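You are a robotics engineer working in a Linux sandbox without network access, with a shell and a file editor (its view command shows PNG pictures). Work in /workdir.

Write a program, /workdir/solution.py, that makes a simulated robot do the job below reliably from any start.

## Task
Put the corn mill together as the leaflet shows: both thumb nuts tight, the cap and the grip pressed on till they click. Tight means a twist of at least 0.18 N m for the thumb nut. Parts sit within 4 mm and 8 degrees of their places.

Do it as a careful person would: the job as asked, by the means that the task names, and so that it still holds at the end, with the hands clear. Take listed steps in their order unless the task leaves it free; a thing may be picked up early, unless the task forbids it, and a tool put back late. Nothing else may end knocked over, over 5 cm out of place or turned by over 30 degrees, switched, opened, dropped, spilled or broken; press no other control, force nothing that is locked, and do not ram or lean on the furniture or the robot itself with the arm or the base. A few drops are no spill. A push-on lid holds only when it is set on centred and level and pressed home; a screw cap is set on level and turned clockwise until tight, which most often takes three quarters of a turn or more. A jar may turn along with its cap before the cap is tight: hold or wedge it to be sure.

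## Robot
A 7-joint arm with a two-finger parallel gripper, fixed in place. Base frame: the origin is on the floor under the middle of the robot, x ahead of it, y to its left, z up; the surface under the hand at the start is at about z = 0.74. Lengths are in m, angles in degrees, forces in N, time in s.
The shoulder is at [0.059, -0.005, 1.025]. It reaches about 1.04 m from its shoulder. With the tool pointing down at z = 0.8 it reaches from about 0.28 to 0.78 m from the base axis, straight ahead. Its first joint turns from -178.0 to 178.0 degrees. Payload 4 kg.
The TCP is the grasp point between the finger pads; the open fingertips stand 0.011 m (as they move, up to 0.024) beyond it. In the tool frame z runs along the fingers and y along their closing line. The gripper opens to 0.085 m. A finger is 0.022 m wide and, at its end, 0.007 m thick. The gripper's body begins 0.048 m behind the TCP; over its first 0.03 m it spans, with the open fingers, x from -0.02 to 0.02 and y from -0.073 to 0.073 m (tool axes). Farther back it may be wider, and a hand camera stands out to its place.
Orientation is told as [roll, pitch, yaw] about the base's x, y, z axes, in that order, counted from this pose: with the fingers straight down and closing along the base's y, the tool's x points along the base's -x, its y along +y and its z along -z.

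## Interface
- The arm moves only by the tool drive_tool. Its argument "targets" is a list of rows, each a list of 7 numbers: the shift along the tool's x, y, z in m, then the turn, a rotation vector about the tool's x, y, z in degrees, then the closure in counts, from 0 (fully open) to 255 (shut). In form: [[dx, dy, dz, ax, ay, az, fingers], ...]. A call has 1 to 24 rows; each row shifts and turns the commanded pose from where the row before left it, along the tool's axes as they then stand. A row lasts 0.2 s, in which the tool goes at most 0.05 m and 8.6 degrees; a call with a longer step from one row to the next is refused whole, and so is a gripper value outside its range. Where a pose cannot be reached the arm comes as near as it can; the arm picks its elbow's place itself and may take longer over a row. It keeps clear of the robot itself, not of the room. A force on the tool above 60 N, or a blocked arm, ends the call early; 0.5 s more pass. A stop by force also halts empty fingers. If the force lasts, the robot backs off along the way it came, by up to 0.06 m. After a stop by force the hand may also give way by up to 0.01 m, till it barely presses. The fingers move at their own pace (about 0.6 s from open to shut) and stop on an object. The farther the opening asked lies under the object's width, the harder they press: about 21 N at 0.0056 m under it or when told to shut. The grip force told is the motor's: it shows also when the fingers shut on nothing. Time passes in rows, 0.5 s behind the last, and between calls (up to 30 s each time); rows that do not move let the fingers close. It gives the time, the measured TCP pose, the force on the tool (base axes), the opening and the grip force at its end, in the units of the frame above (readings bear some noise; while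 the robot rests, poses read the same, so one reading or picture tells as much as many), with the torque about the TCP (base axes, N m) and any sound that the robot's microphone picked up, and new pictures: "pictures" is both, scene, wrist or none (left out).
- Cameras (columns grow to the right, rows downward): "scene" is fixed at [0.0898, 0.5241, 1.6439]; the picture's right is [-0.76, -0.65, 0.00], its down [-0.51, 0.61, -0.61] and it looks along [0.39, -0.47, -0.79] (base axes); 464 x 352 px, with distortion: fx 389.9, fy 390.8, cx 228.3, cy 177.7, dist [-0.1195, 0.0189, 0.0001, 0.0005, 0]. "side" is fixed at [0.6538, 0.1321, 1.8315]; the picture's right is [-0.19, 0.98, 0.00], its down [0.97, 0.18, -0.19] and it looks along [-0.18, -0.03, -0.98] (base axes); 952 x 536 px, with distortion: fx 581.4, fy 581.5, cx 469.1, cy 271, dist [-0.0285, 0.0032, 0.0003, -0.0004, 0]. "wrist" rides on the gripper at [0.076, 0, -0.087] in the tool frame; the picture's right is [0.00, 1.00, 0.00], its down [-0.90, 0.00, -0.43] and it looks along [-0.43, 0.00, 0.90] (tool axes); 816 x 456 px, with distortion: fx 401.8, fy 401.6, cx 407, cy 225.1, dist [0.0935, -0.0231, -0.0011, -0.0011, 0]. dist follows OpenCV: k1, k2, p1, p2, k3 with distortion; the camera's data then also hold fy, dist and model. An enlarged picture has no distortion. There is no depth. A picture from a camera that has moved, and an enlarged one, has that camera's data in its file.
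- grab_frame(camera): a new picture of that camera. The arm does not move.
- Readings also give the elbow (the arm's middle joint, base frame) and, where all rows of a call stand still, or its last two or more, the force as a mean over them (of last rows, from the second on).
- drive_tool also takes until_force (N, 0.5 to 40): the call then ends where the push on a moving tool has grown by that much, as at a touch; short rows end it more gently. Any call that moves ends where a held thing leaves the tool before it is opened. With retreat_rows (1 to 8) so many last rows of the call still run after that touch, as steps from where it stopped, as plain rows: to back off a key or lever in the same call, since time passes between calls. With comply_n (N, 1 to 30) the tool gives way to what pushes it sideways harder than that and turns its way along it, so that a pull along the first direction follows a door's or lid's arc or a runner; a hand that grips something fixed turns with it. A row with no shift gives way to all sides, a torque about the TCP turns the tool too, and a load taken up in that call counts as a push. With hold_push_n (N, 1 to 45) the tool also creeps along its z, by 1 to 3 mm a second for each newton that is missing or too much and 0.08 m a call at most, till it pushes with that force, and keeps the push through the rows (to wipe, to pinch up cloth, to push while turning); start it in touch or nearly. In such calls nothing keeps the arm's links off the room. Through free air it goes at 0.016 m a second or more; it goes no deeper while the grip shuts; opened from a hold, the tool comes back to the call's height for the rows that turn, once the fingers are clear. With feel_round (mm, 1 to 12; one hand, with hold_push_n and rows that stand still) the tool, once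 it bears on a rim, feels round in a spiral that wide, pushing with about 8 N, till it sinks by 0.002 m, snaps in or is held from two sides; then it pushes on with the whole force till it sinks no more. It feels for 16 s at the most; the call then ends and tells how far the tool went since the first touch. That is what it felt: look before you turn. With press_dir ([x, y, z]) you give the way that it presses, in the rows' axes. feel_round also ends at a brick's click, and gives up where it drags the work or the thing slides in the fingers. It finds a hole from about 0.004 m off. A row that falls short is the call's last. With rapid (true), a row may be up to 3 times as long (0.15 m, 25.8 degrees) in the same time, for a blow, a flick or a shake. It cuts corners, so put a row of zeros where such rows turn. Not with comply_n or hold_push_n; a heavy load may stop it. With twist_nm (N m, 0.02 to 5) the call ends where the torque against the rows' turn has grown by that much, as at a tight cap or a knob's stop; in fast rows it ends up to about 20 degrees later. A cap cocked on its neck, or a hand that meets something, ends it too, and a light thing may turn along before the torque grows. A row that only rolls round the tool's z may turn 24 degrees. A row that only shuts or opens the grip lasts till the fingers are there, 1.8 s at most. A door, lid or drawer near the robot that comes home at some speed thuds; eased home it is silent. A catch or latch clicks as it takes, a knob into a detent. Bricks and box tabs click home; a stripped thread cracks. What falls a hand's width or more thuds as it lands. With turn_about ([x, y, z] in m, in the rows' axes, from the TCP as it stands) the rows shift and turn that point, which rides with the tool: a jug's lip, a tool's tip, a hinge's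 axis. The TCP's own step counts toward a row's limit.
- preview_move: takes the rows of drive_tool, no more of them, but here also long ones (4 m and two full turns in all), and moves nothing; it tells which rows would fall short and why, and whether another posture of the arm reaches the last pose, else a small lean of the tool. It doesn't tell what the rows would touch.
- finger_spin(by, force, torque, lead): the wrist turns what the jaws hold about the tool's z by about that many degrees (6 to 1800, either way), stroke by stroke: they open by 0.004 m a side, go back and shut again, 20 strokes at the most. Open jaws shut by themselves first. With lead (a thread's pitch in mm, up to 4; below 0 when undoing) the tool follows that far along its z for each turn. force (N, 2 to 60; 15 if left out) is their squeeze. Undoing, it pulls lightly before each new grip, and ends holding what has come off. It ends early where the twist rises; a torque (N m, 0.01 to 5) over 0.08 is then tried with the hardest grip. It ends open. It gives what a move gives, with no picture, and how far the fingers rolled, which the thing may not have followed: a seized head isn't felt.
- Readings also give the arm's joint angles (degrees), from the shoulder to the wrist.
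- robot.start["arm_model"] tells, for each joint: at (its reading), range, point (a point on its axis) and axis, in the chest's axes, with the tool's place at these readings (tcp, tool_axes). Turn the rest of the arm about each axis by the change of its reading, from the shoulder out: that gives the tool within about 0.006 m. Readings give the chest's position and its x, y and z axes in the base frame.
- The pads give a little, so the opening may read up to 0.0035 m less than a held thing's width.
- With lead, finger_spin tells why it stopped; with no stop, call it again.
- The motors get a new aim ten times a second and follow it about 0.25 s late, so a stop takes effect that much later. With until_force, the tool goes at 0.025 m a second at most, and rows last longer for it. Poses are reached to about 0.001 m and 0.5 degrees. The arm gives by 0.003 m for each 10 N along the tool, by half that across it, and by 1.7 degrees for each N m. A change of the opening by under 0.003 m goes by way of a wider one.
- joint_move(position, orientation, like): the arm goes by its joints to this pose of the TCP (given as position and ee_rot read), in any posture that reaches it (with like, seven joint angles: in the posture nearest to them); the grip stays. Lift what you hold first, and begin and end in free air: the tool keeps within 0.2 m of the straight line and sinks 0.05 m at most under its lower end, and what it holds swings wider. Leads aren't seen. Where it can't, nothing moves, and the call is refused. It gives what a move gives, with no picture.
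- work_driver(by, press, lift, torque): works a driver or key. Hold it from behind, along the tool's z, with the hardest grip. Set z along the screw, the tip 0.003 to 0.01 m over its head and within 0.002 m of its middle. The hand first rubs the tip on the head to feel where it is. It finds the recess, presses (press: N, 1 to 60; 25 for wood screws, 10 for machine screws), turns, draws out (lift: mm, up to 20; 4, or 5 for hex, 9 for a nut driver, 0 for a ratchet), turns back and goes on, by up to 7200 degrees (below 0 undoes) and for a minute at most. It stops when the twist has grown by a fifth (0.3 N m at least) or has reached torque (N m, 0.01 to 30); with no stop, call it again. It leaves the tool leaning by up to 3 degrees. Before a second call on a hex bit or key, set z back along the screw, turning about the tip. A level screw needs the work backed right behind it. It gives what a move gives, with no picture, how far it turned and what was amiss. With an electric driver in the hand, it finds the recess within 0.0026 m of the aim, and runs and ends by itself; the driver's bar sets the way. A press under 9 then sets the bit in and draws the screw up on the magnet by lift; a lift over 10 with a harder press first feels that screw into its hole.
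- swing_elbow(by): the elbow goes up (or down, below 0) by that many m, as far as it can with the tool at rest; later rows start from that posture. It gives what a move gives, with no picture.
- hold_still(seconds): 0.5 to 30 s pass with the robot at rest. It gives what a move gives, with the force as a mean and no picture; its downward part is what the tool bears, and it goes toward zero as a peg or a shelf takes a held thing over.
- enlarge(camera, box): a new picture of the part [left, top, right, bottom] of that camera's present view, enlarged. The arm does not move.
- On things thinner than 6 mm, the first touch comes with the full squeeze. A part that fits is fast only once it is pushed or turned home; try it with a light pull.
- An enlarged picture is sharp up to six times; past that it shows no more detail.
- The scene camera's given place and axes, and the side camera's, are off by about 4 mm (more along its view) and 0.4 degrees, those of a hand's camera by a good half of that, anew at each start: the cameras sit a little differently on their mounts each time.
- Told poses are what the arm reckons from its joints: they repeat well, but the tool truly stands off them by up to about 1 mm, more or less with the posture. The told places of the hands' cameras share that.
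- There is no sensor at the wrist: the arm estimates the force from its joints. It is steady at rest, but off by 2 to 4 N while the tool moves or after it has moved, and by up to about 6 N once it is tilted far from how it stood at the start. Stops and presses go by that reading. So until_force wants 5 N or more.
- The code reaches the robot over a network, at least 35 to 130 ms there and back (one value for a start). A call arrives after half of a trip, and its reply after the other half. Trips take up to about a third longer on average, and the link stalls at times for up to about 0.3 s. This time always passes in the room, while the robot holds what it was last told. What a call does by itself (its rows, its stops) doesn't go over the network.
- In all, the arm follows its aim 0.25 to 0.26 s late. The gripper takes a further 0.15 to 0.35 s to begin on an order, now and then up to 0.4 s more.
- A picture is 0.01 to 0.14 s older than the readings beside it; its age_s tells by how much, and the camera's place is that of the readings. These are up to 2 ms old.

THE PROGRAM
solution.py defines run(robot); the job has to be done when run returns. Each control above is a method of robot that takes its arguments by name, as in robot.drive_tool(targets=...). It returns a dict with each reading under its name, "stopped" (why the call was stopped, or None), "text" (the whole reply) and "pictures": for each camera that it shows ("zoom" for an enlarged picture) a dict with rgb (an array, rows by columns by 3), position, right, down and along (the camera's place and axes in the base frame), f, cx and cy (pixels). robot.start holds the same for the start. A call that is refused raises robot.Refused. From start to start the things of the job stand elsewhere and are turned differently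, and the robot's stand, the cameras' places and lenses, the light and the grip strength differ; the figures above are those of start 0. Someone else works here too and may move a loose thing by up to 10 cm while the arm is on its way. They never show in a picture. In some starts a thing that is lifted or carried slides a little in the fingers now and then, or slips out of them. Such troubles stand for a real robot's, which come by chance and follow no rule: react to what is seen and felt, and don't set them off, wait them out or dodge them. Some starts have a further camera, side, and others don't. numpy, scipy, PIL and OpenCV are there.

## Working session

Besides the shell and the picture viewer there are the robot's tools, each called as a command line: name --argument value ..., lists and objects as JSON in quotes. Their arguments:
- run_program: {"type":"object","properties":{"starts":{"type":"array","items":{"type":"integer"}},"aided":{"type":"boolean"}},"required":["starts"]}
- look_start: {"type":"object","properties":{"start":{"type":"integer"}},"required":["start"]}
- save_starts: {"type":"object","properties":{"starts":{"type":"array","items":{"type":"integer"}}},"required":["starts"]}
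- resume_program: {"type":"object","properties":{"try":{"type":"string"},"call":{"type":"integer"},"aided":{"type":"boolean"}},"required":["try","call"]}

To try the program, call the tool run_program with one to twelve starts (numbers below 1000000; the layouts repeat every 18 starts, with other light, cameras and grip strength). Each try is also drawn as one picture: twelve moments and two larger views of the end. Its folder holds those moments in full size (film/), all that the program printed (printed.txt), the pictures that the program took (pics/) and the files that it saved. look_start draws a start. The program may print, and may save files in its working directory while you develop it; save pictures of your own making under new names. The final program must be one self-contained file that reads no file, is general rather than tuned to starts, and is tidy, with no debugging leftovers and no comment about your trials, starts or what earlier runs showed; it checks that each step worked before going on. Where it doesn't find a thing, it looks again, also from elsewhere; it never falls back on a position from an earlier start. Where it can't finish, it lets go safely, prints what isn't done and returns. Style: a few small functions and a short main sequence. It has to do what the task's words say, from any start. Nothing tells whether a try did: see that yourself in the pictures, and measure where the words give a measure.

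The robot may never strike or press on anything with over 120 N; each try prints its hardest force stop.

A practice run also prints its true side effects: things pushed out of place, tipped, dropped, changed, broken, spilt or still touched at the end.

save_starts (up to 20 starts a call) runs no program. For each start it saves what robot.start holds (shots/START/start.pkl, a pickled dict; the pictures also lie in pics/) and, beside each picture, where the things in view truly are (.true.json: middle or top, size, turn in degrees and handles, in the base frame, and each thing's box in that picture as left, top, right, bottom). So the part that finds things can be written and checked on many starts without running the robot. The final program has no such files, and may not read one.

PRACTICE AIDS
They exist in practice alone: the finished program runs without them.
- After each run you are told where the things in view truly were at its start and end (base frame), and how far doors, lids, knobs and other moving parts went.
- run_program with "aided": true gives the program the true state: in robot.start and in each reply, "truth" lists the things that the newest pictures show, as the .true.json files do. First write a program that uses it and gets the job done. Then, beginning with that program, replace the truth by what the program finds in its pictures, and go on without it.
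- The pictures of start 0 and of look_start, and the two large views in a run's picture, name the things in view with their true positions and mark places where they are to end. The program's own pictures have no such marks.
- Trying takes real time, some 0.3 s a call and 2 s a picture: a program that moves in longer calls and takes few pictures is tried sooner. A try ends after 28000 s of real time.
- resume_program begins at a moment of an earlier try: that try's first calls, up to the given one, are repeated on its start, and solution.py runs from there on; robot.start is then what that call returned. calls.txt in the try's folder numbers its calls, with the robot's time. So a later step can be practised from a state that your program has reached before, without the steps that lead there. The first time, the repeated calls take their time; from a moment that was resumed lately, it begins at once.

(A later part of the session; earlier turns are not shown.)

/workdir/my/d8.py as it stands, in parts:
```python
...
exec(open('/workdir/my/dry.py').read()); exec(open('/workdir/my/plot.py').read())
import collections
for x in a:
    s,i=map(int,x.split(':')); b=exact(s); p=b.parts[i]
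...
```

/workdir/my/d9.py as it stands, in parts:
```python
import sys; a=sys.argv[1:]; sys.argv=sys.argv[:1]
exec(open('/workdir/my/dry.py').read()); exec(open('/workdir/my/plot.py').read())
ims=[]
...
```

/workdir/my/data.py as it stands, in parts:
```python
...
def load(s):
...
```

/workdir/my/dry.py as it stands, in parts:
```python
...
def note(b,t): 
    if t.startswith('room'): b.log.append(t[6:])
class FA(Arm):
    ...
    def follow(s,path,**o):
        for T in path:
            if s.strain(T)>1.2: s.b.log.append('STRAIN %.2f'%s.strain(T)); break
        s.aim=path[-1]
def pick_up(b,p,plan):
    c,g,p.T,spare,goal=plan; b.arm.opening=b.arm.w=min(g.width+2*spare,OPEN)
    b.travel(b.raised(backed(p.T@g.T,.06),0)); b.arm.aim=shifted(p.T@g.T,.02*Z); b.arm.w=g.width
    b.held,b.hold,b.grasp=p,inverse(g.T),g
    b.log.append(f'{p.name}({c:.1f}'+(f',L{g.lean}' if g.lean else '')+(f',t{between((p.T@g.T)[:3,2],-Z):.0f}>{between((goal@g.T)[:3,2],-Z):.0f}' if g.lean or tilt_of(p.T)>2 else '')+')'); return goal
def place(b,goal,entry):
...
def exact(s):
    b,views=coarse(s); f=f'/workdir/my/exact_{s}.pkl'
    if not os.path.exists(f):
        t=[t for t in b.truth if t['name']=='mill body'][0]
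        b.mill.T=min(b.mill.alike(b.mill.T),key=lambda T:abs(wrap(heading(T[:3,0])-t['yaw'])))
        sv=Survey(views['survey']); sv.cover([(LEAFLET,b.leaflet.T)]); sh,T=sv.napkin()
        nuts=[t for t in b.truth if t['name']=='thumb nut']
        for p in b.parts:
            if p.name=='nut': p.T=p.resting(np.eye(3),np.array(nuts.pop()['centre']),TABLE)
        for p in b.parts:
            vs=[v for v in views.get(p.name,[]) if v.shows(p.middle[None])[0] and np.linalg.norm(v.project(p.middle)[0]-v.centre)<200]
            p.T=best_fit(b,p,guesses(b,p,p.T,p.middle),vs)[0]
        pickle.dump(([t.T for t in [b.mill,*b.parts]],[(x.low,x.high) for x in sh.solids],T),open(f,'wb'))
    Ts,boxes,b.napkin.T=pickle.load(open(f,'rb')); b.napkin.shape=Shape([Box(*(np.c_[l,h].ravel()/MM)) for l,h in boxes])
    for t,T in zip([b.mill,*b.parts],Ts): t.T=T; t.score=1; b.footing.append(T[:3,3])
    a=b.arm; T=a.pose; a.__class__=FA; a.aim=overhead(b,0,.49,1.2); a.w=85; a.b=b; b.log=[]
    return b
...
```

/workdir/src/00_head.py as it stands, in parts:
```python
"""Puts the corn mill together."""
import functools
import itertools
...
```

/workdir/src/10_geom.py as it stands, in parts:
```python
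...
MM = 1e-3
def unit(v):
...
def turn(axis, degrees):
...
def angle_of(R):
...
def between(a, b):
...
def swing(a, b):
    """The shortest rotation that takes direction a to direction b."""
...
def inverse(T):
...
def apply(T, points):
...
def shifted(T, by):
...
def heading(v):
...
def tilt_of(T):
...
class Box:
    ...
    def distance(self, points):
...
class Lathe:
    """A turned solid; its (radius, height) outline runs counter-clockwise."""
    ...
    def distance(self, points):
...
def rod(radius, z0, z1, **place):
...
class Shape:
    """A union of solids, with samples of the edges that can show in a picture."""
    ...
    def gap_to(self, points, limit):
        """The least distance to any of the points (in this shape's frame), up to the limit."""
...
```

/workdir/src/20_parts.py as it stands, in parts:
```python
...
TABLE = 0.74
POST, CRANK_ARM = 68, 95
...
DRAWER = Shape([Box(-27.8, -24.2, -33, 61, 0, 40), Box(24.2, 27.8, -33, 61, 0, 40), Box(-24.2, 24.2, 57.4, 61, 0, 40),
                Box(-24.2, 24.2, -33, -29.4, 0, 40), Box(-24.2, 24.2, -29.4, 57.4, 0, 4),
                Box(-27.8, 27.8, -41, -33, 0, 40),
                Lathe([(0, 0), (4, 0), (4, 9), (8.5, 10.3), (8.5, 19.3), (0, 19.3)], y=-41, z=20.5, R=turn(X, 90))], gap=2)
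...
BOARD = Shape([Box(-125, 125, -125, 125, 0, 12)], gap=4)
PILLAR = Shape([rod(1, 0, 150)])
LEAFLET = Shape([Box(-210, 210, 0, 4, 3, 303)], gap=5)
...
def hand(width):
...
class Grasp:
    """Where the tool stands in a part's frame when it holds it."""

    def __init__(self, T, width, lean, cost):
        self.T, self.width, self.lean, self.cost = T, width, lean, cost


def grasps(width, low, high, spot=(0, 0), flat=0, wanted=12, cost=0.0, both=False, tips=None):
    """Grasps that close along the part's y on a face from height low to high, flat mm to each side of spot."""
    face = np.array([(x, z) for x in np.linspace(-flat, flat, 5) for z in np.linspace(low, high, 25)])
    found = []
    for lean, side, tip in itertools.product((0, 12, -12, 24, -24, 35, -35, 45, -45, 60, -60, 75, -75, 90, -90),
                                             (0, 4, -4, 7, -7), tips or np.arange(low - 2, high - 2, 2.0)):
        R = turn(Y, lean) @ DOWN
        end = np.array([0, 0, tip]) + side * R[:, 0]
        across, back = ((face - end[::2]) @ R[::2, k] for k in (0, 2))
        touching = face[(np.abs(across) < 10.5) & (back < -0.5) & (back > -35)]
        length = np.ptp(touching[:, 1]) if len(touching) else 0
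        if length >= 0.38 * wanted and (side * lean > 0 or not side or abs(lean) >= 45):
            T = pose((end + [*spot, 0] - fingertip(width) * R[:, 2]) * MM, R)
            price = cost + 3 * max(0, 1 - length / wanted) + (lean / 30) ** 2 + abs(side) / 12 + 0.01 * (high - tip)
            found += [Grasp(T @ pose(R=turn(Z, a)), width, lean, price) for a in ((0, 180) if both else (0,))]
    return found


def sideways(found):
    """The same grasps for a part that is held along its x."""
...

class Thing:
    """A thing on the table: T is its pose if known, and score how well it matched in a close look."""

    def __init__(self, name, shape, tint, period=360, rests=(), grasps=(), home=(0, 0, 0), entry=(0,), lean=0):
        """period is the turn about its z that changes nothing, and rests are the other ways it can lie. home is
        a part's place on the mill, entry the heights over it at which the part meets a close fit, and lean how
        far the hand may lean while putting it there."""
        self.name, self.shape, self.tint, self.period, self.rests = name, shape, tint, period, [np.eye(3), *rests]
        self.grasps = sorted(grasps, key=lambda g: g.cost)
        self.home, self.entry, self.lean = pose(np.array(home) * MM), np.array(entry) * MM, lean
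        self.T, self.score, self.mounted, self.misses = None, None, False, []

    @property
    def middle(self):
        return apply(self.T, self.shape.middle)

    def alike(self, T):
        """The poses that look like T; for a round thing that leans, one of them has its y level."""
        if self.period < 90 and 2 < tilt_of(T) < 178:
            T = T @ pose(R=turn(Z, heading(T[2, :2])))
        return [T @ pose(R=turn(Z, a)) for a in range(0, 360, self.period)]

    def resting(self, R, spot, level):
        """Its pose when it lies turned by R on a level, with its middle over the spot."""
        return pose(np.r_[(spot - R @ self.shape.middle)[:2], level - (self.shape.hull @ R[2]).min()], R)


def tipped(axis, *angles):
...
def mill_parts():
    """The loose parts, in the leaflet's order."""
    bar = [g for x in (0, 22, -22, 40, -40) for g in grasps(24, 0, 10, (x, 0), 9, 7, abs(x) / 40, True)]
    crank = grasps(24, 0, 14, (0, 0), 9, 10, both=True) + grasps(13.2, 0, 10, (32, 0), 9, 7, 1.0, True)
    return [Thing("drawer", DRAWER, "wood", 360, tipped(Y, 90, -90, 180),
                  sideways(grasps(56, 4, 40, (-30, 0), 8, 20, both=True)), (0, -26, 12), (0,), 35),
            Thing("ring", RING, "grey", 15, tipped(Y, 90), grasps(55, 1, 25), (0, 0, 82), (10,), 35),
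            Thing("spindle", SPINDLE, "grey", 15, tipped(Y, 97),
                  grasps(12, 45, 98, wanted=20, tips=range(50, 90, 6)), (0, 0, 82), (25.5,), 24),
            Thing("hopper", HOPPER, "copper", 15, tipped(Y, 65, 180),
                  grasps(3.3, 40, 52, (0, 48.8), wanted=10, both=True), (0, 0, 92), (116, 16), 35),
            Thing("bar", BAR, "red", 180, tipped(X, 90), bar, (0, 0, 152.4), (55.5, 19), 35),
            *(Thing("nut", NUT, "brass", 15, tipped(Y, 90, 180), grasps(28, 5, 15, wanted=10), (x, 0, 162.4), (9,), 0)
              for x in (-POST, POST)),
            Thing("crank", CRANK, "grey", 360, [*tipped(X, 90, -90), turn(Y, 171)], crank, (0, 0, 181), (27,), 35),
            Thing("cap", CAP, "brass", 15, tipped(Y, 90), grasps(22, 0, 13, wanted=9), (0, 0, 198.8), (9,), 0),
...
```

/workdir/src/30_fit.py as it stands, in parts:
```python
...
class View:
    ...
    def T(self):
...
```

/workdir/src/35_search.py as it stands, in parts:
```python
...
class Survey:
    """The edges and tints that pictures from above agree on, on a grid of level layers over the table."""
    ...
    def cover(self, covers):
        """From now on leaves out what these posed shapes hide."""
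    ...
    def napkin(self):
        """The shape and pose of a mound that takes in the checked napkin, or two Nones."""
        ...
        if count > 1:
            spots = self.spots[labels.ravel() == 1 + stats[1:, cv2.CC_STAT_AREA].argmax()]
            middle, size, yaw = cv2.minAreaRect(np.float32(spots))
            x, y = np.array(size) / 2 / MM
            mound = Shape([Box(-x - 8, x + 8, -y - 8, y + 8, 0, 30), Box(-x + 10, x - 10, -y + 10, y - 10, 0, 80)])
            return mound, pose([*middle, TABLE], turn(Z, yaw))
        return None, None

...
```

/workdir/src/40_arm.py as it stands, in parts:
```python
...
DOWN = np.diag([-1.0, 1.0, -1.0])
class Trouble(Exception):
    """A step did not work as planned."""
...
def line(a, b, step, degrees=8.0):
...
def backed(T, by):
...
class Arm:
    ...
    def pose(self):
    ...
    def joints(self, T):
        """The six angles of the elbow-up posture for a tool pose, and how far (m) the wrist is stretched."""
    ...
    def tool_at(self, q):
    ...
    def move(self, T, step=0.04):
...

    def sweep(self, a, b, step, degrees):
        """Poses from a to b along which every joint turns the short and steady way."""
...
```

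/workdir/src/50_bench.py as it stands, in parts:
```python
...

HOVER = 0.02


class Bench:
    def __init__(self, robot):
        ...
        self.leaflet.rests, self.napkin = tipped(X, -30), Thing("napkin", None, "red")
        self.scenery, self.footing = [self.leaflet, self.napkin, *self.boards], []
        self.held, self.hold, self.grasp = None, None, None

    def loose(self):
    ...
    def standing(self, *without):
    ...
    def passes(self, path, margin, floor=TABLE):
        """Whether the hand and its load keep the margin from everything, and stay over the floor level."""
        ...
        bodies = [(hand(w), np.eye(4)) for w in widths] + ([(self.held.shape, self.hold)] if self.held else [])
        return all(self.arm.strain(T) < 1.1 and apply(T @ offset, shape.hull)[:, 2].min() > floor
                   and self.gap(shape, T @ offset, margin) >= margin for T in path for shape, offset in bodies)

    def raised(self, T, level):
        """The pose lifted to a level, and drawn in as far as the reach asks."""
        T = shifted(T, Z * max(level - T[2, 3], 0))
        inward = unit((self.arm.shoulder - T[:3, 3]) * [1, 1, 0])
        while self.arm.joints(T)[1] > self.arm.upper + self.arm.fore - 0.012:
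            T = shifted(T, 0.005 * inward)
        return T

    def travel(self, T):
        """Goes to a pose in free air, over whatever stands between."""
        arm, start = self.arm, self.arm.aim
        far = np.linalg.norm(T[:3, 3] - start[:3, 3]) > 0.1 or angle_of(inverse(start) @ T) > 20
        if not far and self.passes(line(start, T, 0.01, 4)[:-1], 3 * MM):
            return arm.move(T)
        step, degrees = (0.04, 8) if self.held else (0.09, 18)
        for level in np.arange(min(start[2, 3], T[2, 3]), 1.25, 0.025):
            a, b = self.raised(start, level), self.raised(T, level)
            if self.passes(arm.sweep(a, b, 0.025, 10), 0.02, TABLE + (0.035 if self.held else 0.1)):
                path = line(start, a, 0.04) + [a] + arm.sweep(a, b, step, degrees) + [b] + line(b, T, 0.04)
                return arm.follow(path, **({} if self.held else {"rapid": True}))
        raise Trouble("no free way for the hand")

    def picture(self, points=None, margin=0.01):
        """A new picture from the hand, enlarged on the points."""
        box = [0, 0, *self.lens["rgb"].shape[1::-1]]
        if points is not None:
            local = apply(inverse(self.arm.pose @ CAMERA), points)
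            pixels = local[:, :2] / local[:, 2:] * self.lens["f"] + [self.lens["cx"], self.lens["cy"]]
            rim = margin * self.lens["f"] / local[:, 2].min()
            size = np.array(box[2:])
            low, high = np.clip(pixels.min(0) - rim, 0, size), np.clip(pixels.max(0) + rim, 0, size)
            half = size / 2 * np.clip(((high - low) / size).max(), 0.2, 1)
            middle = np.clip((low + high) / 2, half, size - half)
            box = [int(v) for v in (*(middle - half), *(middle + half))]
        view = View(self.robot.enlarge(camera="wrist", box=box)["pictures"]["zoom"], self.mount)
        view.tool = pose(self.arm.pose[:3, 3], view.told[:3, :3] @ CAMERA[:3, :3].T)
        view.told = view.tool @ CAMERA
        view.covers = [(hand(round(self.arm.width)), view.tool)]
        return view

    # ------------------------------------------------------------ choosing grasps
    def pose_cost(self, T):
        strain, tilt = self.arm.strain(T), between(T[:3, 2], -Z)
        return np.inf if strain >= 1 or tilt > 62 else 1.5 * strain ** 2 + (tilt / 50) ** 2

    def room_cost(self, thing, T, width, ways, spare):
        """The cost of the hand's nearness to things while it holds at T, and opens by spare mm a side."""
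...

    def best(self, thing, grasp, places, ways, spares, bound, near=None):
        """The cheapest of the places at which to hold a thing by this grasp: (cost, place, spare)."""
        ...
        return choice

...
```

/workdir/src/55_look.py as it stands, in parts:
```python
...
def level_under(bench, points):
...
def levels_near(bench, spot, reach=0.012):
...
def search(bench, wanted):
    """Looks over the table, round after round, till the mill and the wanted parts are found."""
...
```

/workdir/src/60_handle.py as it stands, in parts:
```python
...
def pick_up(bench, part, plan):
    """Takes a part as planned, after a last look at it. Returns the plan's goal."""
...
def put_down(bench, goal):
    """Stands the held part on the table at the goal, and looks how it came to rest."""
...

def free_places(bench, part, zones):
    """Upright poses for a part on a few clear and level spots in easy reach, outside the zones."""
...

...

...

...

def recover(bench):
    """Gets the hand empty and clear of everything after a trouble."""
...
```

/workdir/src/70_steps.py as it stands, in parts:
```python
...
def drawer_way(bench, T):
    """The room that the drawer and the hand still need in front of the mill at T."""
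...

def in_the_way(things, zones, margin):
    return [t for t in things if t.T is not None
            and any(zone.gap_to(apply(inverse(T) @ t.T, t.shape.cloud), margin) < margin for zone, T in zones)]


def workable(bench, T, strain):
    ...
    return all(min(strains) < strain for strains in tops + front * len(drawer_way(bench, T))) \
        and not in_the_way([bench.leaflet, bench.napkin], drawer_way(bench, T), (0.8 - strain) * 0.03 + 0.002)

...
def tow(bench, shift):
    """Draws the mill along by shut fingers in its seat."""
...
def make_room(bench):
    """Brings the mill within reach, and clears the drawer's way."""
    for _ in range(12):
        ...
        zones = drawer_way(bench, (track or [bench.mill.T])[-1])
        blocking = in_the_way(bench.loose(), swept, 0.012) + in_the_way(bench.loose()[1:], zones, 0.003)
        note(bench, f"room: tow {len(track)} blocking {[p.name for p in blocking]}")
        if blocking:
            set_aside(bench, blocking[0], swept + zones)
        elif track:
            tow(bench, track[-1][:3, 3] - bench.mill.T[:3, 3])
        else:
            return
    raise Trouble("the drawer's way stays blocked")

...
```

View /workdir/my/m.png

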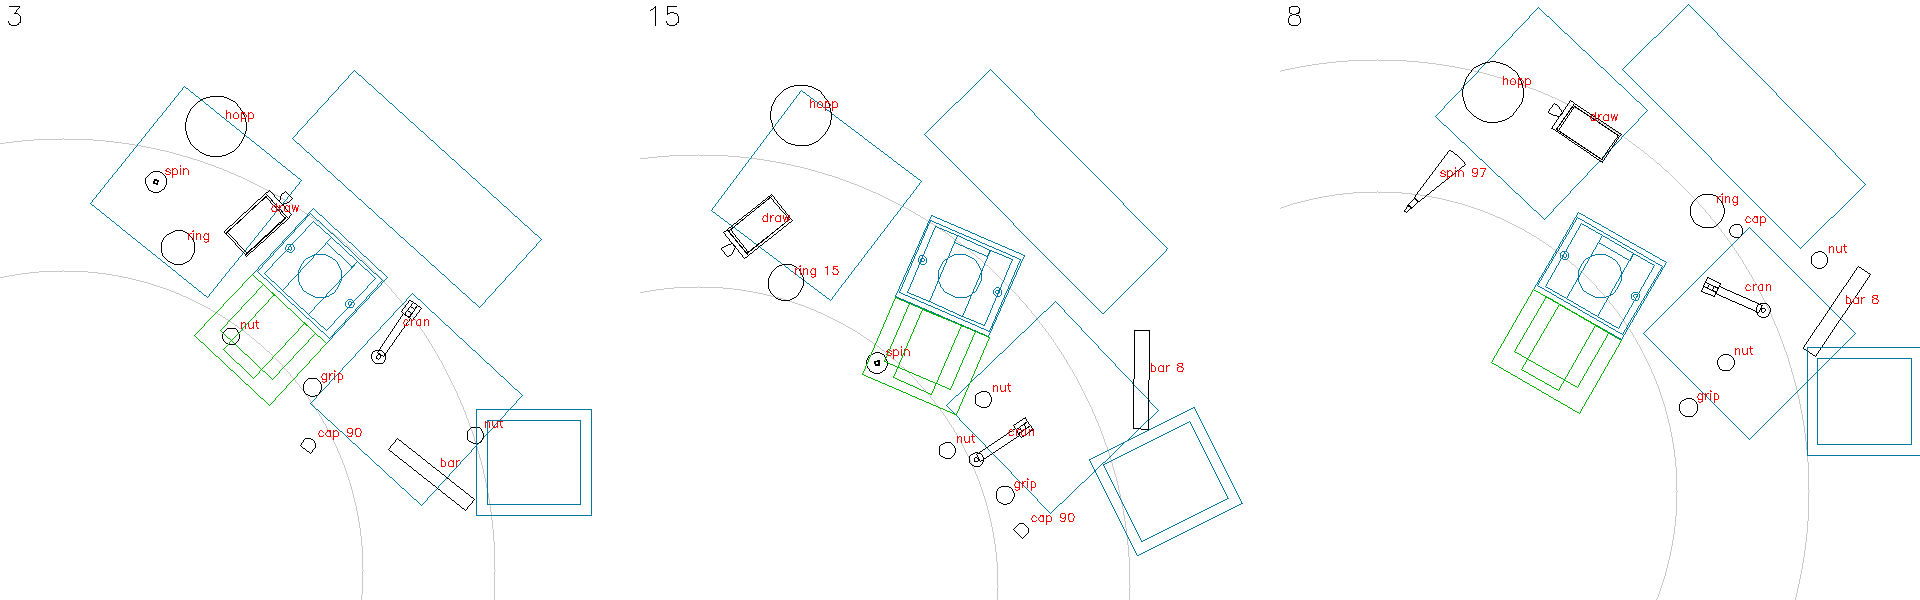

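```bash
cd /workdir && python3 - <<'E'
import re
def sub(f,a,b,n=1):
    s=open(f).read(); assert s.count(a)>=1,(f,a); open(f,'w').write(s.replace(a,b) if n==0 else s.replace(a,b,n))
f='src/20_parts.py'
sub(f,'''    """Where the tool stands in a part's frame when it holds it."""

    def __init__(self, T, width, lean, cost):
        self.T, self.width, self.lean, self.cost = T, width, lean, cost
''','''    """T is where the tool stands in a part's frame when it holds it, and take where it stands before it shuts."""

    def __init__(self, T, width, lean, cost, take=None):
        self.T, self.width, self.lean, self.cost, self.take = T, width, lean, cost, T if take is None else take
''')
sub(f,"end = np.array([0, 0, tip]) + side * R[:, 0]\n","end = np.array([0, 0, tip]) + side * R[:, 0] + 5 * (abs(lean) > 60) * R[:, 2]\n")
sub(f,'''class Thing:
''','''def askew(found, spot):
    """The grasps that lean far, begun at a slant about the spot: the part swings in line as the fingers shut."""
    pivot = pose(np.r_[spot, 0] * MM)
    return [Grasp(g.T, g.width, g.lean, g.cost + 2, pivot @ pose(R=turn(Z, a)) @ inverse(pivot) @ g.T)
            for g in found if abs(g.lean) in (35, 45) for a in (-14, 14)]


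class Thing:
''')
sub(f,'''    bar = [g for x in (0, 22, -22, 40, -40) for g in grasps(24, 0, 10, (x, 0), 9, 7, abs(x) / 40, True)]
    crank = grasps(24, 0, 14, (0, 0), 9, 10, both=True) + grasps(13.2, 0, 10, (32, 0), 9, 7, 1.0, True)
    return [Thing("drawer", DRAWER, "wood", 360, tipped(Y, 90, -90, 180),
                  sideways(grasps(56, 4, 40, (-30, 0), 8, 20, both=True)), (0, -26, 12), (0,), 35),
''','''    drawer, bar = grasps(56, 4, 40, (-30, 0), 8, 20, both=True), []
    for spot in itertools.product((-15, 20), (-26, 26)):
        drawer += grasps(3.6, 20, 40, spot, 8, 16, 1.5, True, (22, 28))
    for x in (0, 22, -22, 40, -40):
        across = grasps(24, 0, 10, (x, 0), 9, 7, abs(x) / 40, True)
        bar += across + askew(across, (x, 0))
    crank = grasps(24, 0, 14, (0, 0), 9, 10, both=True) + grasps(13.2, 0, 10, (32, 0), 9, 7, 1.0, True) \\
        + sideways(grasps(7, 12, 29, (0, -CRANK_ARM), wanted=14, cost=6, both=True))
    return [Thing("drawer", DRAWER, "wood", 360, tipped(Y, 90, -90, 180), sideways(drawer), (0, -26, 12), (0,), 35),
''')
sub(f,"grasps(3.3, 40, 52, (0, 48.8)","grasps(4.6, 40, 52, (0, 48.3)")
sub(f,"PILLAR = Shape","TOWER = Shape([rod(51, 92, 144), Box(-82, 82, -14, 14, 152, 178), Box(-12, 107, -12, 12, 178, 218)])\nPILLAR = Shape")

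f='src/35_search.py'
sub(f,'''            middle, size, yaw = cv2.minAreaRect(np.float32(spots))
            x, y = np.array(size) / 2 / MM
            mound = Shape([Box(-x - 8, x + 8, -y - 8, y + 8, 0, 30), Box(-x + 10, x - 10, -y + 10, y - 10, 0, 80)])
            return mound, pose([*middle, TABLE], turn(Z, yaw))
''','''            r = np.sqrt(len(spots) / np.pi) * self.CELL / MM
            return Shape([Lathe([(0, 0), (r, 0), (r, 20), (r - 15, 42), (0, 42)])]), pose([*spots.mean(0), TABLE])
''')

f='src/50_bench.py'
s=open(f).read()
s=s[:s.index("    def best(self")]+'''    def best(self, thing, width, tools, ways, spares, bound):
        """The cheapest of the tool poses at which to hold a thing: (cost, its index, spare)."""
        choice = (bound, None, None)
        costs = [self.pose_cost(T) if abs(T[2, 1]) < 0.5 else np.inf for T in tools]
        for i in np.argsort(costs):
            for spare, extra in spares:
                if costs[i] + extra < choice[0]:
                    path = ways(tools[i])
                    if all(self.arm.strain(shifted(tools[i], w)) < 1 for w in path):
                        cost = costs[i] + extra + self.room_cost(thing, tools[i], width, path, spare)
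                        choice = min(choice, (cost, i, spare), key=lambda c: c[0])
        return choice

    def best_place(self, thing, grasp, goals, entry, bound=np.inf):
        """The cheapest of the goals for a thing held by this grasp: (cost, goal or None)."""
        def ways(T):
            return [-s * T[:3, 2] for s in (0.015, 0.04)] + [(entry + HOVER * Z) * s for s in (0.15, 0.3, 0.6, 1)]

        cost, index, _ = self.best(thing, grasp.width, [T @ grasp.T for T in goals], ways, [(2.5, 0)], bound)
        return cost, None if index is None else goals[index]

    def plan(self, thing, goals, entry=0 * Z, lean=90, bound=14):
        """The cheapest way to take a thing to one of the goals, or None."""
        def ways(T):
            return [-s * T[:3, 2] for s in (0.012, 0.03, 0.06)] + [0.02 * Z]

        choice, starts = None, thing.alike(thing.T)
        for grasp in thing.grasps:
            if grasp.cost < bound and abs(grasp.lean) <= lean:
                taking, index, spare = self.best(thing, grasp.width, [T @ grasp.take for T in starts], ways,
                                                 [(7, 0), (3.5, 0.6)], bound - grasp.cost)
                if index is not None and hand(min(round(grasp.width + 2 * spare), 85)).gap_to(
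                        apply(inverse(grasp.take), thing.shape.cloud), MM) >= MM:
                    putting, goal = self.best_place(thing, grasp, goals, entry, bound - grasp.cost - taking)
                    if goal is not None:
                        bound = grasp.cost + taking + putting
                        choice = Plan(bound, grasp, starts[index], spare, goal)
        return choice


'''
s=s.replace("HOVER = 0.02\n",'HOVER = 0.02\nPlan = collections.namedtuple("Plan", "cost grasp start spare goal")\n')
s=s.replace('''        strain, tilt = self.arm.strain(T), between(T[:3, 2], -Z)
        return np.inf if strain >= 1 or tilt > 62 else 1.5 * strain ** 2 + (tilt / 50) ** 2''','''        tilt = np.degrees(np.arccos(np.clip(-T[2, 2], -1, 1)))
        strain = self.arm.strain(T) if tilt < 62 else 1
        return 1.5 * strain ** 2 + (tilt / 50) ** 2 if strain < 1 else np.inf''')
s=s.replace('''        self.scenery, self.footing = [self.leaflet, self.napkin, *self.boards], []''','''        self.tower = Thing("tower", TOWER, "grey")
        self.scenery, self.footing = [self.leaflet, self.napkin, self.tower, *self.boards], []''')
open(f,'w').write(s)
sub('src/00_head.py','import functools','import collections\nimport functools')

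f='src/60_handle.py'
s=open(f).read()
a=s.index("def free_places"); b=s.index("def recover")
s=s[:a]+'''def in_the_way(shape, T, zones, margin):
    return any(zone.gap_to(apply(inverse(place) @ T, shape.cloud), margin) < margin for zone, place in zones)


def free_spots(bench, part, zones):
    """Spots on the table in easy reach, outside the zones; the roomiest and handiest come first."""
    known = np.vstack([apply(t.T, t.shape.hull) for t in bench.standing()] + bench.footing)
    table, spots = cv2.boxPoints(cv2.minAreaRect(np.float32(known[:, :2]))), []
    for reach, azimuth in itertools.product(np.arange(0.34, 0.65, 0.02), range(-85, 60, 3)):
        spot = bench.arm.shoulder * [1, 1, 0] + turn(Z, azimuth) @ [reach, 0, TABLE]
        if cv2.pointPolygonTest(table, tuple(spot[:2]), True) > 0 and len(levels_near(bench, spot, 0.025)) == 1:
            room = min([bench.gap(PILLAR, pose(spot), 0.09, [part, *bench.boards], False)] +
                       [0.03 + zone.gap_to(apply(inverse(T), spot + PILLAR.cloud), 1) for zone, T in zones])
            if room > 0.042:
                spots.append((2 * abs(reach - 0.48) + 0.4 * np.linalg.norm(spot - part.middle) - 6 * room, spot))
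    return [spot for _, spot in sorted(spots, key=lambda c: c[0])]


def free_places(bench, part, zones, rest=np.eye(3)):
    """Poses in which a part rests level and clear of everything, on a few spots."""
    def fits(T):
        points = apply(T, part.shape.hull)
        rim = np.vstack([points + 0.008 * way for way in (X, -X, Y, -Y)])
        return np.ptp(level_under(bench, rim)) == 0 and not in_the_way(part.shape, T, zones, 0.014) \\
            and bench.gap(part.shape, T, 0.03, [part, *bench.boards], False) >= 0.03

    places, used = [], []
    for spot in free_spots(bench, part, zones):
        if len(used) < 4 and all(np.linalg.norm(spot - other) > 0.07 for other in used):
            turned = (part.resting(turn(Z, yaw) @ rest, spot, levels_near(bench, spot)[0]) for yaw in range(0, 360, 30))
            if found := list(filter(fits, turned)):
                places += found
                used.append(spot)
    return places


def halfway_places(bench, part, zones, goals):
    """Poses in which a part lies so that it can go on to one of the goals."""
    now, found = part.T, []
    for rest in part.rests[1:]:
        for part.T in free_places(bench, part, zones, rest):
            if len(found) < 8 and (plan := bench.plan(part, goals)):
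                found.append((plan.cost, part.T))
    part.T = now
    return [T for _, T in sorted(found, key=lambda c: c[0])[:4]]


def set_aside(bench, part, zones=()):
    """Stands a part upright on a free place, or lays it halfway there, or moves a neighbour that hems it in."""
    zones = [*zones, *drawer_way(bench, bench.mill.T)]
    places = free_places(bench, part, zones)
    plan = bench.plan(part, places)
    if not plan and tilt_of(part.T) > 50:
        plan = bench.plan(part, halfway_places(bench, part, zones, places))
    if plan:
        return put_down(bench, pick_up(bench, part, plan))
    gaps = [(p.shape.distance(apply(inverse(p.T), part.middle)), p) for p in bench.loose() if p.score and p is not part]
    for gap, neighbour in sorted(gaps, key=lambda c: c[0]):
        around = Shape([rod(part.shape.radius / MM + 80, -50, 100)]), pose(part.middle)
        if gap < part.shape.radius + 0.08 and (
                plan := bench.plan(neighbour, free_places(bench, neighbour, [*zones, around]))):
            return put_down(bench, pick_up(bench, neighbour, plan))
    raise Trouble(f"no way to take hold of the {part.name}")


def fetch(bench, part, goals, entry):
    """Takes a part so that it can go to one of the goals, by way of a free place if it lies badly. Returns that goal."""
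    for dearest in (6, 8, 8, 8, 8):
        if not part.score:
            search(bench, [part])
        if plan := bench.plan(part, goals, entry, part.lean, dearest):
            return pick_up(bench, part, plan)
        set_aside(bench, part)
    raise Trouble(f"no grasp takes the {part.name} to its place")


'''+s[b:]
open(f,'w').write(s)

f='src/70_steps.py'
sub(f,'''def in_the_way(things, zones, margin):
    return [t for t in things if t.T is not None
            and any(zone.gap_to(apply(inverse(T) @ t.T, t.shape.cloud), margin) < margin for zone, T in zones)]
''','''def blocking(things, zones, margin):
    return [t for t in things if t.T is not None and in_the_way(t.shape, t.T, zones, margin)]


def hemmed_in(bench):
    """The parts that the hand would hardly get at once the mill has grown."""
    bench.tower.T = bench.mill.T
    found = [p for p in bench.loose() if p.home[2, 3] > 0.1 and p.score
             and np.linalg.norm(p.middle - bench.mill.middle) < 0.26 and not bench.plan(p, [p.T], bound=6)]
    bench.tower.T = None
    return found
''')
sub(f,"not in_the_way([bench.leaflet","not blocking([bench.leaflet")
sub(f,'''        blocking = in_the_way(bench.loose(), swept, 0.012) + in_the_way(bench.loose()[1:], zones, 0.003)
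        note(bench, f"room: tow {len(track)} blocking {[p.name for p in blocking]}")
        if blocking:
            set_aside(bench, blocking[0], swept + zones)
        elif track:
            tow(bench, track[-1][:3, 3] - bench.mill.T[:3, 3])
        else:
            return
''','''        parts = blocking(bench.loose(), swept, 0.012) + blocking(bench.loose()[1:], zones, 0.003)
        note(bench, f"room: tow {len(track)} blocking {[p.name for p in parts]}")
        if parts := parts or (not track and hemmed_in(bench)):
            set_aside(bench, parts[0], swept + zones)
        elif track:
            tow(bench, track[-1][:3, 3] - bench.mill.T[:3, 3])
        else:
            return
''')
sub(f,"Brings the mill within reach, and clears the drawer's way.","Brings the mill within reach, and clears the drawer's way and the narrow places round the mill.")

f='my/dry.py'
sub(f,"b.travel(b.raised(backed(p.T@g.T,.06),0)); b.arm.aim=shifted(p.T@g.T,.02*Z)","b.travel(b.raised(backed(p.T@g.take,.06),0)); b.arm.aim=shifted(p.T@g.take,.02*Z)")
sub(f,"(f',L{g.lean}' if g.lean else '')","(f',L{g.lean}' if g.lean else '')+(',skew' if g.take is not g.T else '')+(f',w{g.width}' if p.name in('drawer','crank') else '')")
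sub(f,"Ts,boxes,b.napkin.T=pickle.load(open(f,'rb')); b.napkin.shape=Shape([Box(*(np.c_[l,h].ravel()/MM)) for l,h in boxes])",
"""Ts,boxes,_=pickle.load(open(f,'rb')); nf=f'/workdir/my/nap_{s}.pkl'
    if not os.path.exists(nf):
        sv=Survey(views['survey']); sv.cover([(LEAFLET,b.leaflet.T)]); sh,T=sv.napkin(); pickle.dump((sh.solids[0].outline/MM,T),open(nf,'wb'))
    o,b.napkin.T=pickle.load(open(nf,'rb')); b.napkin.shape=Shape([Lathe(o)])""")
sub(f,"if t.startswith('room'): b.log.append(t[6:])","if t.startswith('room') and t!='room: tow 0 blocking []': b.log.append(t[6:].replace('blocking ','').replace('tow 0 ',''))")
E
cat > my/dryall.sh <<'E'
#!/bin/bash
cd /workdir; export OMP_NUM_THREADS=1
A=(${@:-18 19 20 21 22 23 24 25 26 27 28 29 30 31 32 33 34 35}); printf '%s\n' "${A[@]}" | xargs -P2 -n1 python3 my/dry.py | sort -n
E
chmod +x my/dryall.sh; time my/dryall.sh
```

```text
0 nut(2.0,L-24,t8>24)* cap(0.5)* drawer(0.2,w56) ring(0.9) spindle(0.4) hopper(1.2,L-24,t24>24) bar(0.7) nut(0.4) nut(0.4) crank(0.4,w24) cap(0.1) grip(4.0,L45,t39>45)* grip(0.1) 54s
1 tow 4 ['grip'] grip(0.1)* tow 4 [] TOW[-4. -1.] drawer(0.2,w56) ring(0.9) spindle(0.5,L12,t12>12) hopper(1.3,L-24,t24>24) bar(0.7) nut(0.4) nut(0.4) crank(0.3,L-12,w24,t7>12) cap(0.9,L12,t12>12)* cap(0.1) grip(0.1) 13s
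2 tow 10 ['crank'] crank(0.1,w24)* tow 10 [] TOW[-10.  -0.] drawer(0.2,w56) ring(0.9) spindle(0.2) hopper(1.0,L-24,t10>24) bar(1.6,L-24,t35>24) STRAIN 1.24 nut(0.4) nut(0.4) crank(0.3,w24) cap(0.5) grip(0.3) 17s
3 ['nut'] nut(0.1)* drawer(1.7,w3.6)* drawer(0.2,w56)* drawer(0.2,w56) ring(0.9) spindle(0.2) hopper(1.2,L-24,t24>24) bar(0.7) nut(1.1,L12,t12>12)* nut(0.4) nut(0.4) crank(0.7,L12,w24,t12>12) cap(8.5,L60,t30>60)* STRAIN 1.21 cap(0.1) grip(0.3) 22s
4 ['nut'] nut(0.1)* cap(0.2)* grip(0.1)* drawer(2.3,L-12,w56,t4>12) ring(0.9) spindle(1.3,L24,t24>24) hopper(1.0,L-24,t7>24) bar(0.4,L-12,t12>12) nut(0.4) nut(0.4) crank(0.4,w24) cap(0.1) grip(0.1) 29s
5 ['ring'] ring(0.1)* drawer(0.2,w56) ring(0.9) spindle(0.2) hopper(1.0,L24,t12>24) bar(0.6,L12,t7>12) nut(0.4) nut(0.4) crank(0.4,w24) cap(0.5) grip(0.1) 12s
6 tow 4 ['grip'] grip(0.1)* tow 4 [] TOW[-4. -0.] nut(0.1)* nut(6.9,L60,t12>60)* drawer(0.2,w56) ring(0.9) spindle(0.2) hopper(2.1,L35,t21>35) bar(0.7) nut(0.4) nut(0.4) crank(0.4,L12,w24,t12>12) cap(0.5) grip(0.1) 21s
7 ['spindle', 'crank'] spindle(0.2)* ['crank'] crank(0.4,w24,t11>0)* drawer(0.9,L-12,w56,t4>12) ring(0.9) spindle(0.2) hopper(1.2,L24,t24>24) bar(0.1) nut(0.4) nut(1.2,L12,t12>12)* nut(0.4) crank(0.1,w24) cap(0.6) grip(0.4,L12,t12>12)* grip(0.4) 17s
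8 ring(0.4,L-12,t12>12)* cap(6.9,L-45,t45>45)* drawer(0.3,w56) ring(0.9) spindle(8.2,L-75,t22>22)* spindle(5.0,L-35,t62>35)* spindle(0.2) hopper(1.2,L-24,t24>24) bar(3.1,L-24,t16>24) nut(0.4) nut(2.7,L24,t24>24)* nut(0.4) crank(0.5,w24) cap(0.1) grip(0.1) 57s
9 ['ring'] ring(0.2)* cap(0.1)* drawer(0.2,w56) ring(0.9) spindle(10.0,L-90,t16>7)* spindle(6.5,L-35,t62>35)* spindle(0.2) hopper(1.2,L-24,t24>24) bar(0.7) nut(0.4) nut(0.4) crank(0.4,w24) cap(0.1) grip(0.1) 41s
10 drawer(0.3,w56,t9>0) ring(0.9) spindle(0.2) hopper(1.2,L24,t24>24) bar(0.7) nut(5.3,L45,t14>45)* nut(0.4) nut(5.5,L-45,t15>45)* nut(0.4) crank(0.1,w24) cap(0.5) grip(3.9,L-45,t41>45)* grip(0.1) 14s
11 ['spindle', 'crank'] spindle(0.2)* ['crank'] crank(0.4,L12,w24,t12>12)* cap(0.3)* drawer(0.2,w56) ring(0.9) spindle(0.2) hopper(1.2,L24,t24>24) bar(0.1) nut(0.4) nut(0.4) crank(0.1,w24) cap(0.1) grip(0.1) 50s
12 nut(0.8)* grip(0.1)* drawer(0.2,w56) ring(0.9) spindle(0.2) hopper(1.2,L24,t24>24) bar(0.6) nut(0.4) nut(0.4) crank(0.4,w24) cap(0.1) grip(0.1) 31s
13 tow 9 [] TOW[-9. -2.] nut(0.2)* nut(2.8,L-24,t16>24)* crank(6.2,w7)* drawer(0.7,w56) ring(0.9) spindle(0.2) hopper(1.2,L-24,t7>24) bar(0.8) nut(0.4) nut(0.4) crank(0.1,w24) cap(0.7,L12,t12>12)* cap(0.1) grip(0.1) 56s
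14 ['nut'] nut(0.1)* grip(0.1)* drawer(2.4,L12,w56,t12>12) ring(0.9) spindle(0.2) hopper(2.2,L35,t23>35) bar(0.8) nut(0.4) nut(0.4) crank(0.1,w24) cap(0.1) grip(0.1) 28s
15 tow 7 ['spindle'] spindle(0.2)* tow 7 [] TOW[-5.  5.] drawer(0.2,w56) ring(1.6,t15>0) spindle(0.2) hopper(1.2,L24,t24>24) bar(9.1,L45,skew,t39>45)* TROUBLE no free way for the hand 17s
16 ['nut'] nut(0.1)* crank(6.4,L12,w7,t12>12)* drawer(0.2,w56) ring(0.9) spindle(0.2) hopper(1.2,L24,t24>24) bar(0.2) nut(0.4) nut(0.5) crank(0.5,w24) cap(0.5) grip(0.4,L12,t12>12)* grip(0.1) 21s
17 ['nut', 'grip'] nut(0.2)* ['grip'] grip(0.1)* nut(0.4)* drawer(0.2,w56) ring(0.9) spindle(0.2) hopper(1.2,L24,t24>24) bar(0.7) nut(0.4) nut(0.4) crank(0.4,w24) cap(0.5) grip(0.1) 27s
real	4m57.538s
user	9m39.336s
sys	0m2.688s
```

```bash
cd /workdir && cat > my/ed.py <<'E'
def sub(f,a,b,n=1):
    f=f if '/' in f else __import__('glob').glob(f'/workdir/src/{f}*.py')[0]
    s=open(f).read(); assert s.count(a)>=1,(f,a); open(f,'w').write(s.replace(a,b) if n==0 else s.replace(a,b,n))
def span(f,a,b,new):
    """replace from the start of a up to (not including) b"""
    f=f if '/' in f else __import__('glob').glob(f'/workdir/src/{f}*.py')[0]
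    s=open(f).read(); i=s.index(a); j=s.index(b,i+1) if b else len(s); open(f,'w').write(s[:i]+new+s[j:])
E
python3 - <<'E'
import sys; sys.path.insert(0,'/workdir/my'); from ed import *
sub('70',"not bench.plan(p, [p.T], bound=6)","not bench.plan(p, p.alike(p.T), bound=6)")
sub('20',"(lean / 30) ** 2","(lean / 50) ** 2")
sub('50',"return 1.5 * strain ** 2 + (tilt / 50) ** 2 if","return 1.5 * strain ** 2 + (tilt / 40) ** 2 + (tilt / 55) ** 4 if")
sub('50',"self.arm.strain(T) < 1.1 and","self.arm.strain(T) < 1.35 and")
span('50',"    def raised(","    def picture(",'''    def raised(self, T, level):
        """The pose lifted toward a level as far as the joints allow, and drawn in as far as the reach asks."""
        arm, inward = self.arm, unit((self.arm.shoulder - T[:3, 3]) * [1, 1, 0])
        for height in np.linspace(max(level - T[2, 3], 0), 0, 9):
            lifted = shifted(T, height * Z)
            while arm.joints(lifted)[1] > arm.upper + arm.fore - 0.012:
                lifted = shifted(lifted, 0.005 * inward)
            if arm.strain(lifted) < 1.2:
                break
        return lifted

    def routes(self, start, end):
        """Lists of poses in the air to sweep through, the lowest and most direct first."""
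        def drawn_in(T, level):
            yaw = heading(swing(T[:3, 2], -Z) @ T[:3, 1]) - 90
            spot = self.arm.shoulder * [1, 1, 0] + 0.45 * unit((T[:3, 3] - self.arm.shoulder) * [1, 1, 0])
            return pose(spot + level * Z, turn(Z, yaw) @ DOWN)

        for detour in (False, True):
            for level in np.arange(min(start[2, 3], end[2, 3]), 1.25, 0.025):
                a, b = self.raised(start, level), self.raised(end, level)
                yield [a, drawn_in(a, level), drawn_in(b, level), b] if detour else [a, b]

    def travel(self, T):
        """Goes to a pose in free air, over whatever stands between."""
        arm, start = self.arm, self.arm.aim
        far = np.linalg.norm(T[:3, 3] - start[:3, 3]) > 0.1 or angle_of(inverse(start) @ T) > 20
        if not far and self.passes(line(start, T, 0.01, 4)[:-1], 3 * MM):
            return arm.move(T)
        for margin, floor in ((0.02, 0.035 if self.held else 0.1), (0.006, 0.02)):
            for stops in self.routes(start, T):
                slanted = [p for a, b in ((stops[0], start), (stops[-1], T)) for p in line(a, b, 0.02)[:-1]
                           if np.linalg.norm((a - b)[:2, 3]) > 0.012]
                if self.passes(arm.sweep(stops, 0.025, 10), margin, TABLE + floor) and self.passes(slanted, 3 * MM):
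                    path = line(start, stops[0], 0.04) + [stops[0]]
                    path += arm.sweep(stops, *((0.04, 8) if self.held else (0.09, 18))) + [stops[-1]]
                    return arm.follow(path + line(stops[-1], T, 0.04), **({} if self.held else {"rapid": True}))
        raise Trouble("no free way for the hand")

''')
span('40',"    def sweep(",None,'''    def sweep(self, stops, step, degrees):
        """Poses through the stops, between which every joint turns the short and steady way."""
        path, marks = [], np.linspace(0, 1, 41)
        for a, b in zip(stops, stops[1:]):
            qa, qb = self.joints(a)[0], self.joints(b)[0]
            fine = [self.tool_at(qa + s * (qb - qa)) for s in marks]
            rows = np.cumsum([0] + [max(np.linalg.norm((p - q)[:3, 3]) / step, angle_of(inverse(p) @ q) / degrees, 1e-9)
                                    for p, q in zip(fine, fine[1:])])
            shares = np.interp(np.linspace(0, rows[-1], int(rows[-1]) + 2)[1:-1], rows, marks)
            path += [self.tool_at(qa + s * (qb - qa)) for s in shares] + [b]
        return path


''')
sub('/workdir/my/dry.py',"s.strain(T)>1.2","s.strain(T)>1.35")
E
time my/dryall.sh
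```

```text
0 drawer(0.2,w56) ring(0.9) spindle(0.4) hopper(1.1,L-24,t24>24) bar(0.7) nut(0.4) nut(1.7,L-24,t8>24)* nut(0.4) crank(0.4,w24) cap(0.5) grip(4.1,L45,t39>45)* grip(0.1) 27s
1 tow 4 ['grip'] grip(0.1)* tow 4 [] TOW[-4. -1.] drawer(0.2,w56) ring(0.9) spindle(0.5,L-12,t12>12) hopper(1.2,L-24,t24>24) bar(0.7) nut(0.4) nut(0.4) crank(0.3,L-12,w24,t7>12) cap(0.9,L12,t12>12)* cap(0.1) grip(0.1) 16s
2 tow 10 ['crank'] crank(0.1,w24)* tow 10 [] TOW[-10.  -0.] drawer(0.2,w56) ring(0.9) spindle(0.2) hopper(0.8,L-24,t10>24) bar(1.8,L-24,t35>24) nut(0.4) nut(0.4) crank(0.3,w24) cap(0.5) grip(0.3) 19s
3 ['nut'] nut(0.1)* drawer(1.7,w3.6)* drawer(0.2,w56)* drawer(0.2,w56) ring(0.9) spindle(0.2) hopper(1.1,L-24,t24>24) bar(0.7) nut(1.0,L12,t12>12)* nut(0.4) nut(0.4) crank(0.7,L12,w24,t12>12) cap(8.5,L60,t30>60)* cap(0.1) grip(0.3) 28s
4 ['nut'] nut(0.1)* drawer(2.2,L-12,w56,t4>12) ring(0.9) spindle(1.3,L24,t24>24) hopper(0.8,L-24,t7>24) bar(0.4,L-12,t12>12) nut(0.4) nut(0.4) crank(0.4,w24) cap(0.2) grip(0.1) 17s
5 ['ring'] ring(0.1)* drawer(0.2,w56) ring(0.9) spindle(0.2) hopper(0.8,L24,t12>24) bar(0.6,L12,t7>12) nut(0.4) nut(0.4) crank(0.4,w24) cap(0.5) grip(0.1) 16s
6 tow 4 ['grip'] grip(0.1)* tow 4 [] TOW[-4. -0.] drawer(0.2,w56) ring(0.9) spindle(0.2) hopper(1.8,L35,t21>35) bar(0.7) nut(0.4) nut(7.2,L60,t12>60)* nut(0.4) crank(0.3,L12,w24,t12>12) cap(0.5) grip(0.1) 19s
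7 ['spindle', 'crank'] spindle(0.2)* ['crank'] crank(0.4,w24,t11>0)* drawer(0.8,L-12,w56,t4>12) ring(0.9) spindle(0.2) hopper(1.1,L24,t24>24) bar(0.1) nut(0.4) nut(1.1,L12,t12>12)* nut(0.4) crank(0.1,w24) cap(0.6) grip(0.4,L12,t12>12)* grip(0.4) 24s
8 ring(0.4,L-12,t12>12)* cap(7.3,L-45,t45>45)* drawer(0.3,w56) ring(0.9) spindle(3.6,L-90,t7>7)* spindle(7.0,L-35,t62>35)* spindle(0.2) hopper(1.1,L-24,t24>24) bar(2.9,L-24,t16>24) nut(0.4) nut(2.6,L24,t24>24)* nut(0.4) crank(0.5,w24) cap(0.1) grip(0.1) 74s
9 ['ring'] ring(0.2)* drawer(0.2,w56) ring(0.9) spindle(4.3,L-90,t16>7)* spindle(7.6,L-45,t52>45)* spindle(0.2) hopper(1.1,L-24,t24>24) bar(0.7) nut(0.4) nut(0.4) crank(0.4,w24) cap(0.1) grip(0.1) 39s
10 drawer(0.3,w56,t9>0) ring(0.9) spindle(0.2) hopper(1.1,L24,t24>24) bar(0.7) nut(4.8,L45,t14>45)* nut(0.4) nut(5.0,L-45,t15>45)* nut(0.4) crank(0.1,w24) cap(0.5) grip(4.0,L-45,t41>45)* grip(0.1) 18s
11 ['spindle', 'crank'] spindle(0.2)* ['crank'] crank(0.3,L12,w24,t12>12)* drawer(0.2,w56) ring(0.9) spindle(0.2) hopper(1.1,L24,t24>24) bar(0.1) nut(0.4) nut(0.4) crank(0.1,w24) cap(0.3) grip(0.1) 17s
12 drawer(0.2,w56) ring(0.9) spindle(0.2) hopper(1.1,L24,t24>24) bar(0.6) nut(1.0) nut(0.4) crank(0.4,w24) cap(0.1) grip(0.1) 14s
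13 tow 9 [] TOW[-9. -2.] crank(6.2,w7)* drawer(0.7,w56) ring(0.9) spindle(0.2) hopper(0.9,L-24,t7>24) bar(0.8) nut(0.5) nut(3.3,L-35,t3>35)* nut(0.4) crank(0.4,w24) cap(0.6,L12,t12>12)* cap(0.1) grip(0.1) 47s
14 ['nut'] nut(0.1)* drawer(2.4,L12,w56,t12>12) ring(0.9) spindle(0.2) hopper(1.9,L35,t23>35) bar(0.8) nut(0.4) nut(0.4) crank(0.1,w24) cap(0.1) grip(1.1,L-24,t24>24)* grip(0.1) 29s
15 tow 7 ['spindle'] spindle(0.2)* tow 7 [] TOW[-5.  5.] drawer(0.2,w56) ring(1.6,L-12,t3>12) spindle(0.2) hopper(1.1,L24,t24>24) bar(9.1,L45,skew,t39>45)* bar(0.2) nut(0.4) nut(0.4) crank(0.5,w24) cap(7.4,L60,t30>60)* cap(0.1) grip(0.1) 26s
16 ['nut'] nut(0.1)* crank(6.4,L12,w7,t12>12)* drawer(0.2,w56) ring(0.9) spindle(0.2) hopper(1.1,L24,t24>24) bar(0.2) nut(0.4) nut(0.5) crank(0.5,w24) cap(0.5) grip(0.4,L12,t12>12)* grip(0.1) 21s
17 ['nut', 'grip'] nut(0.2)* ['grip'] grip(0.1)* drawer(0.2,w56) ring(0.9) spindle(0.2) hopper(1.1,L24,t24>24) bar(0.7) nut(1.0,L-12,t12>12)* nut(0.4) nut(0.4) crank(0.4,w24) cap(0.5) grip(0.1) 18s
real	4m18.127s
user	8m14.769s
sys	0m1.369s
```

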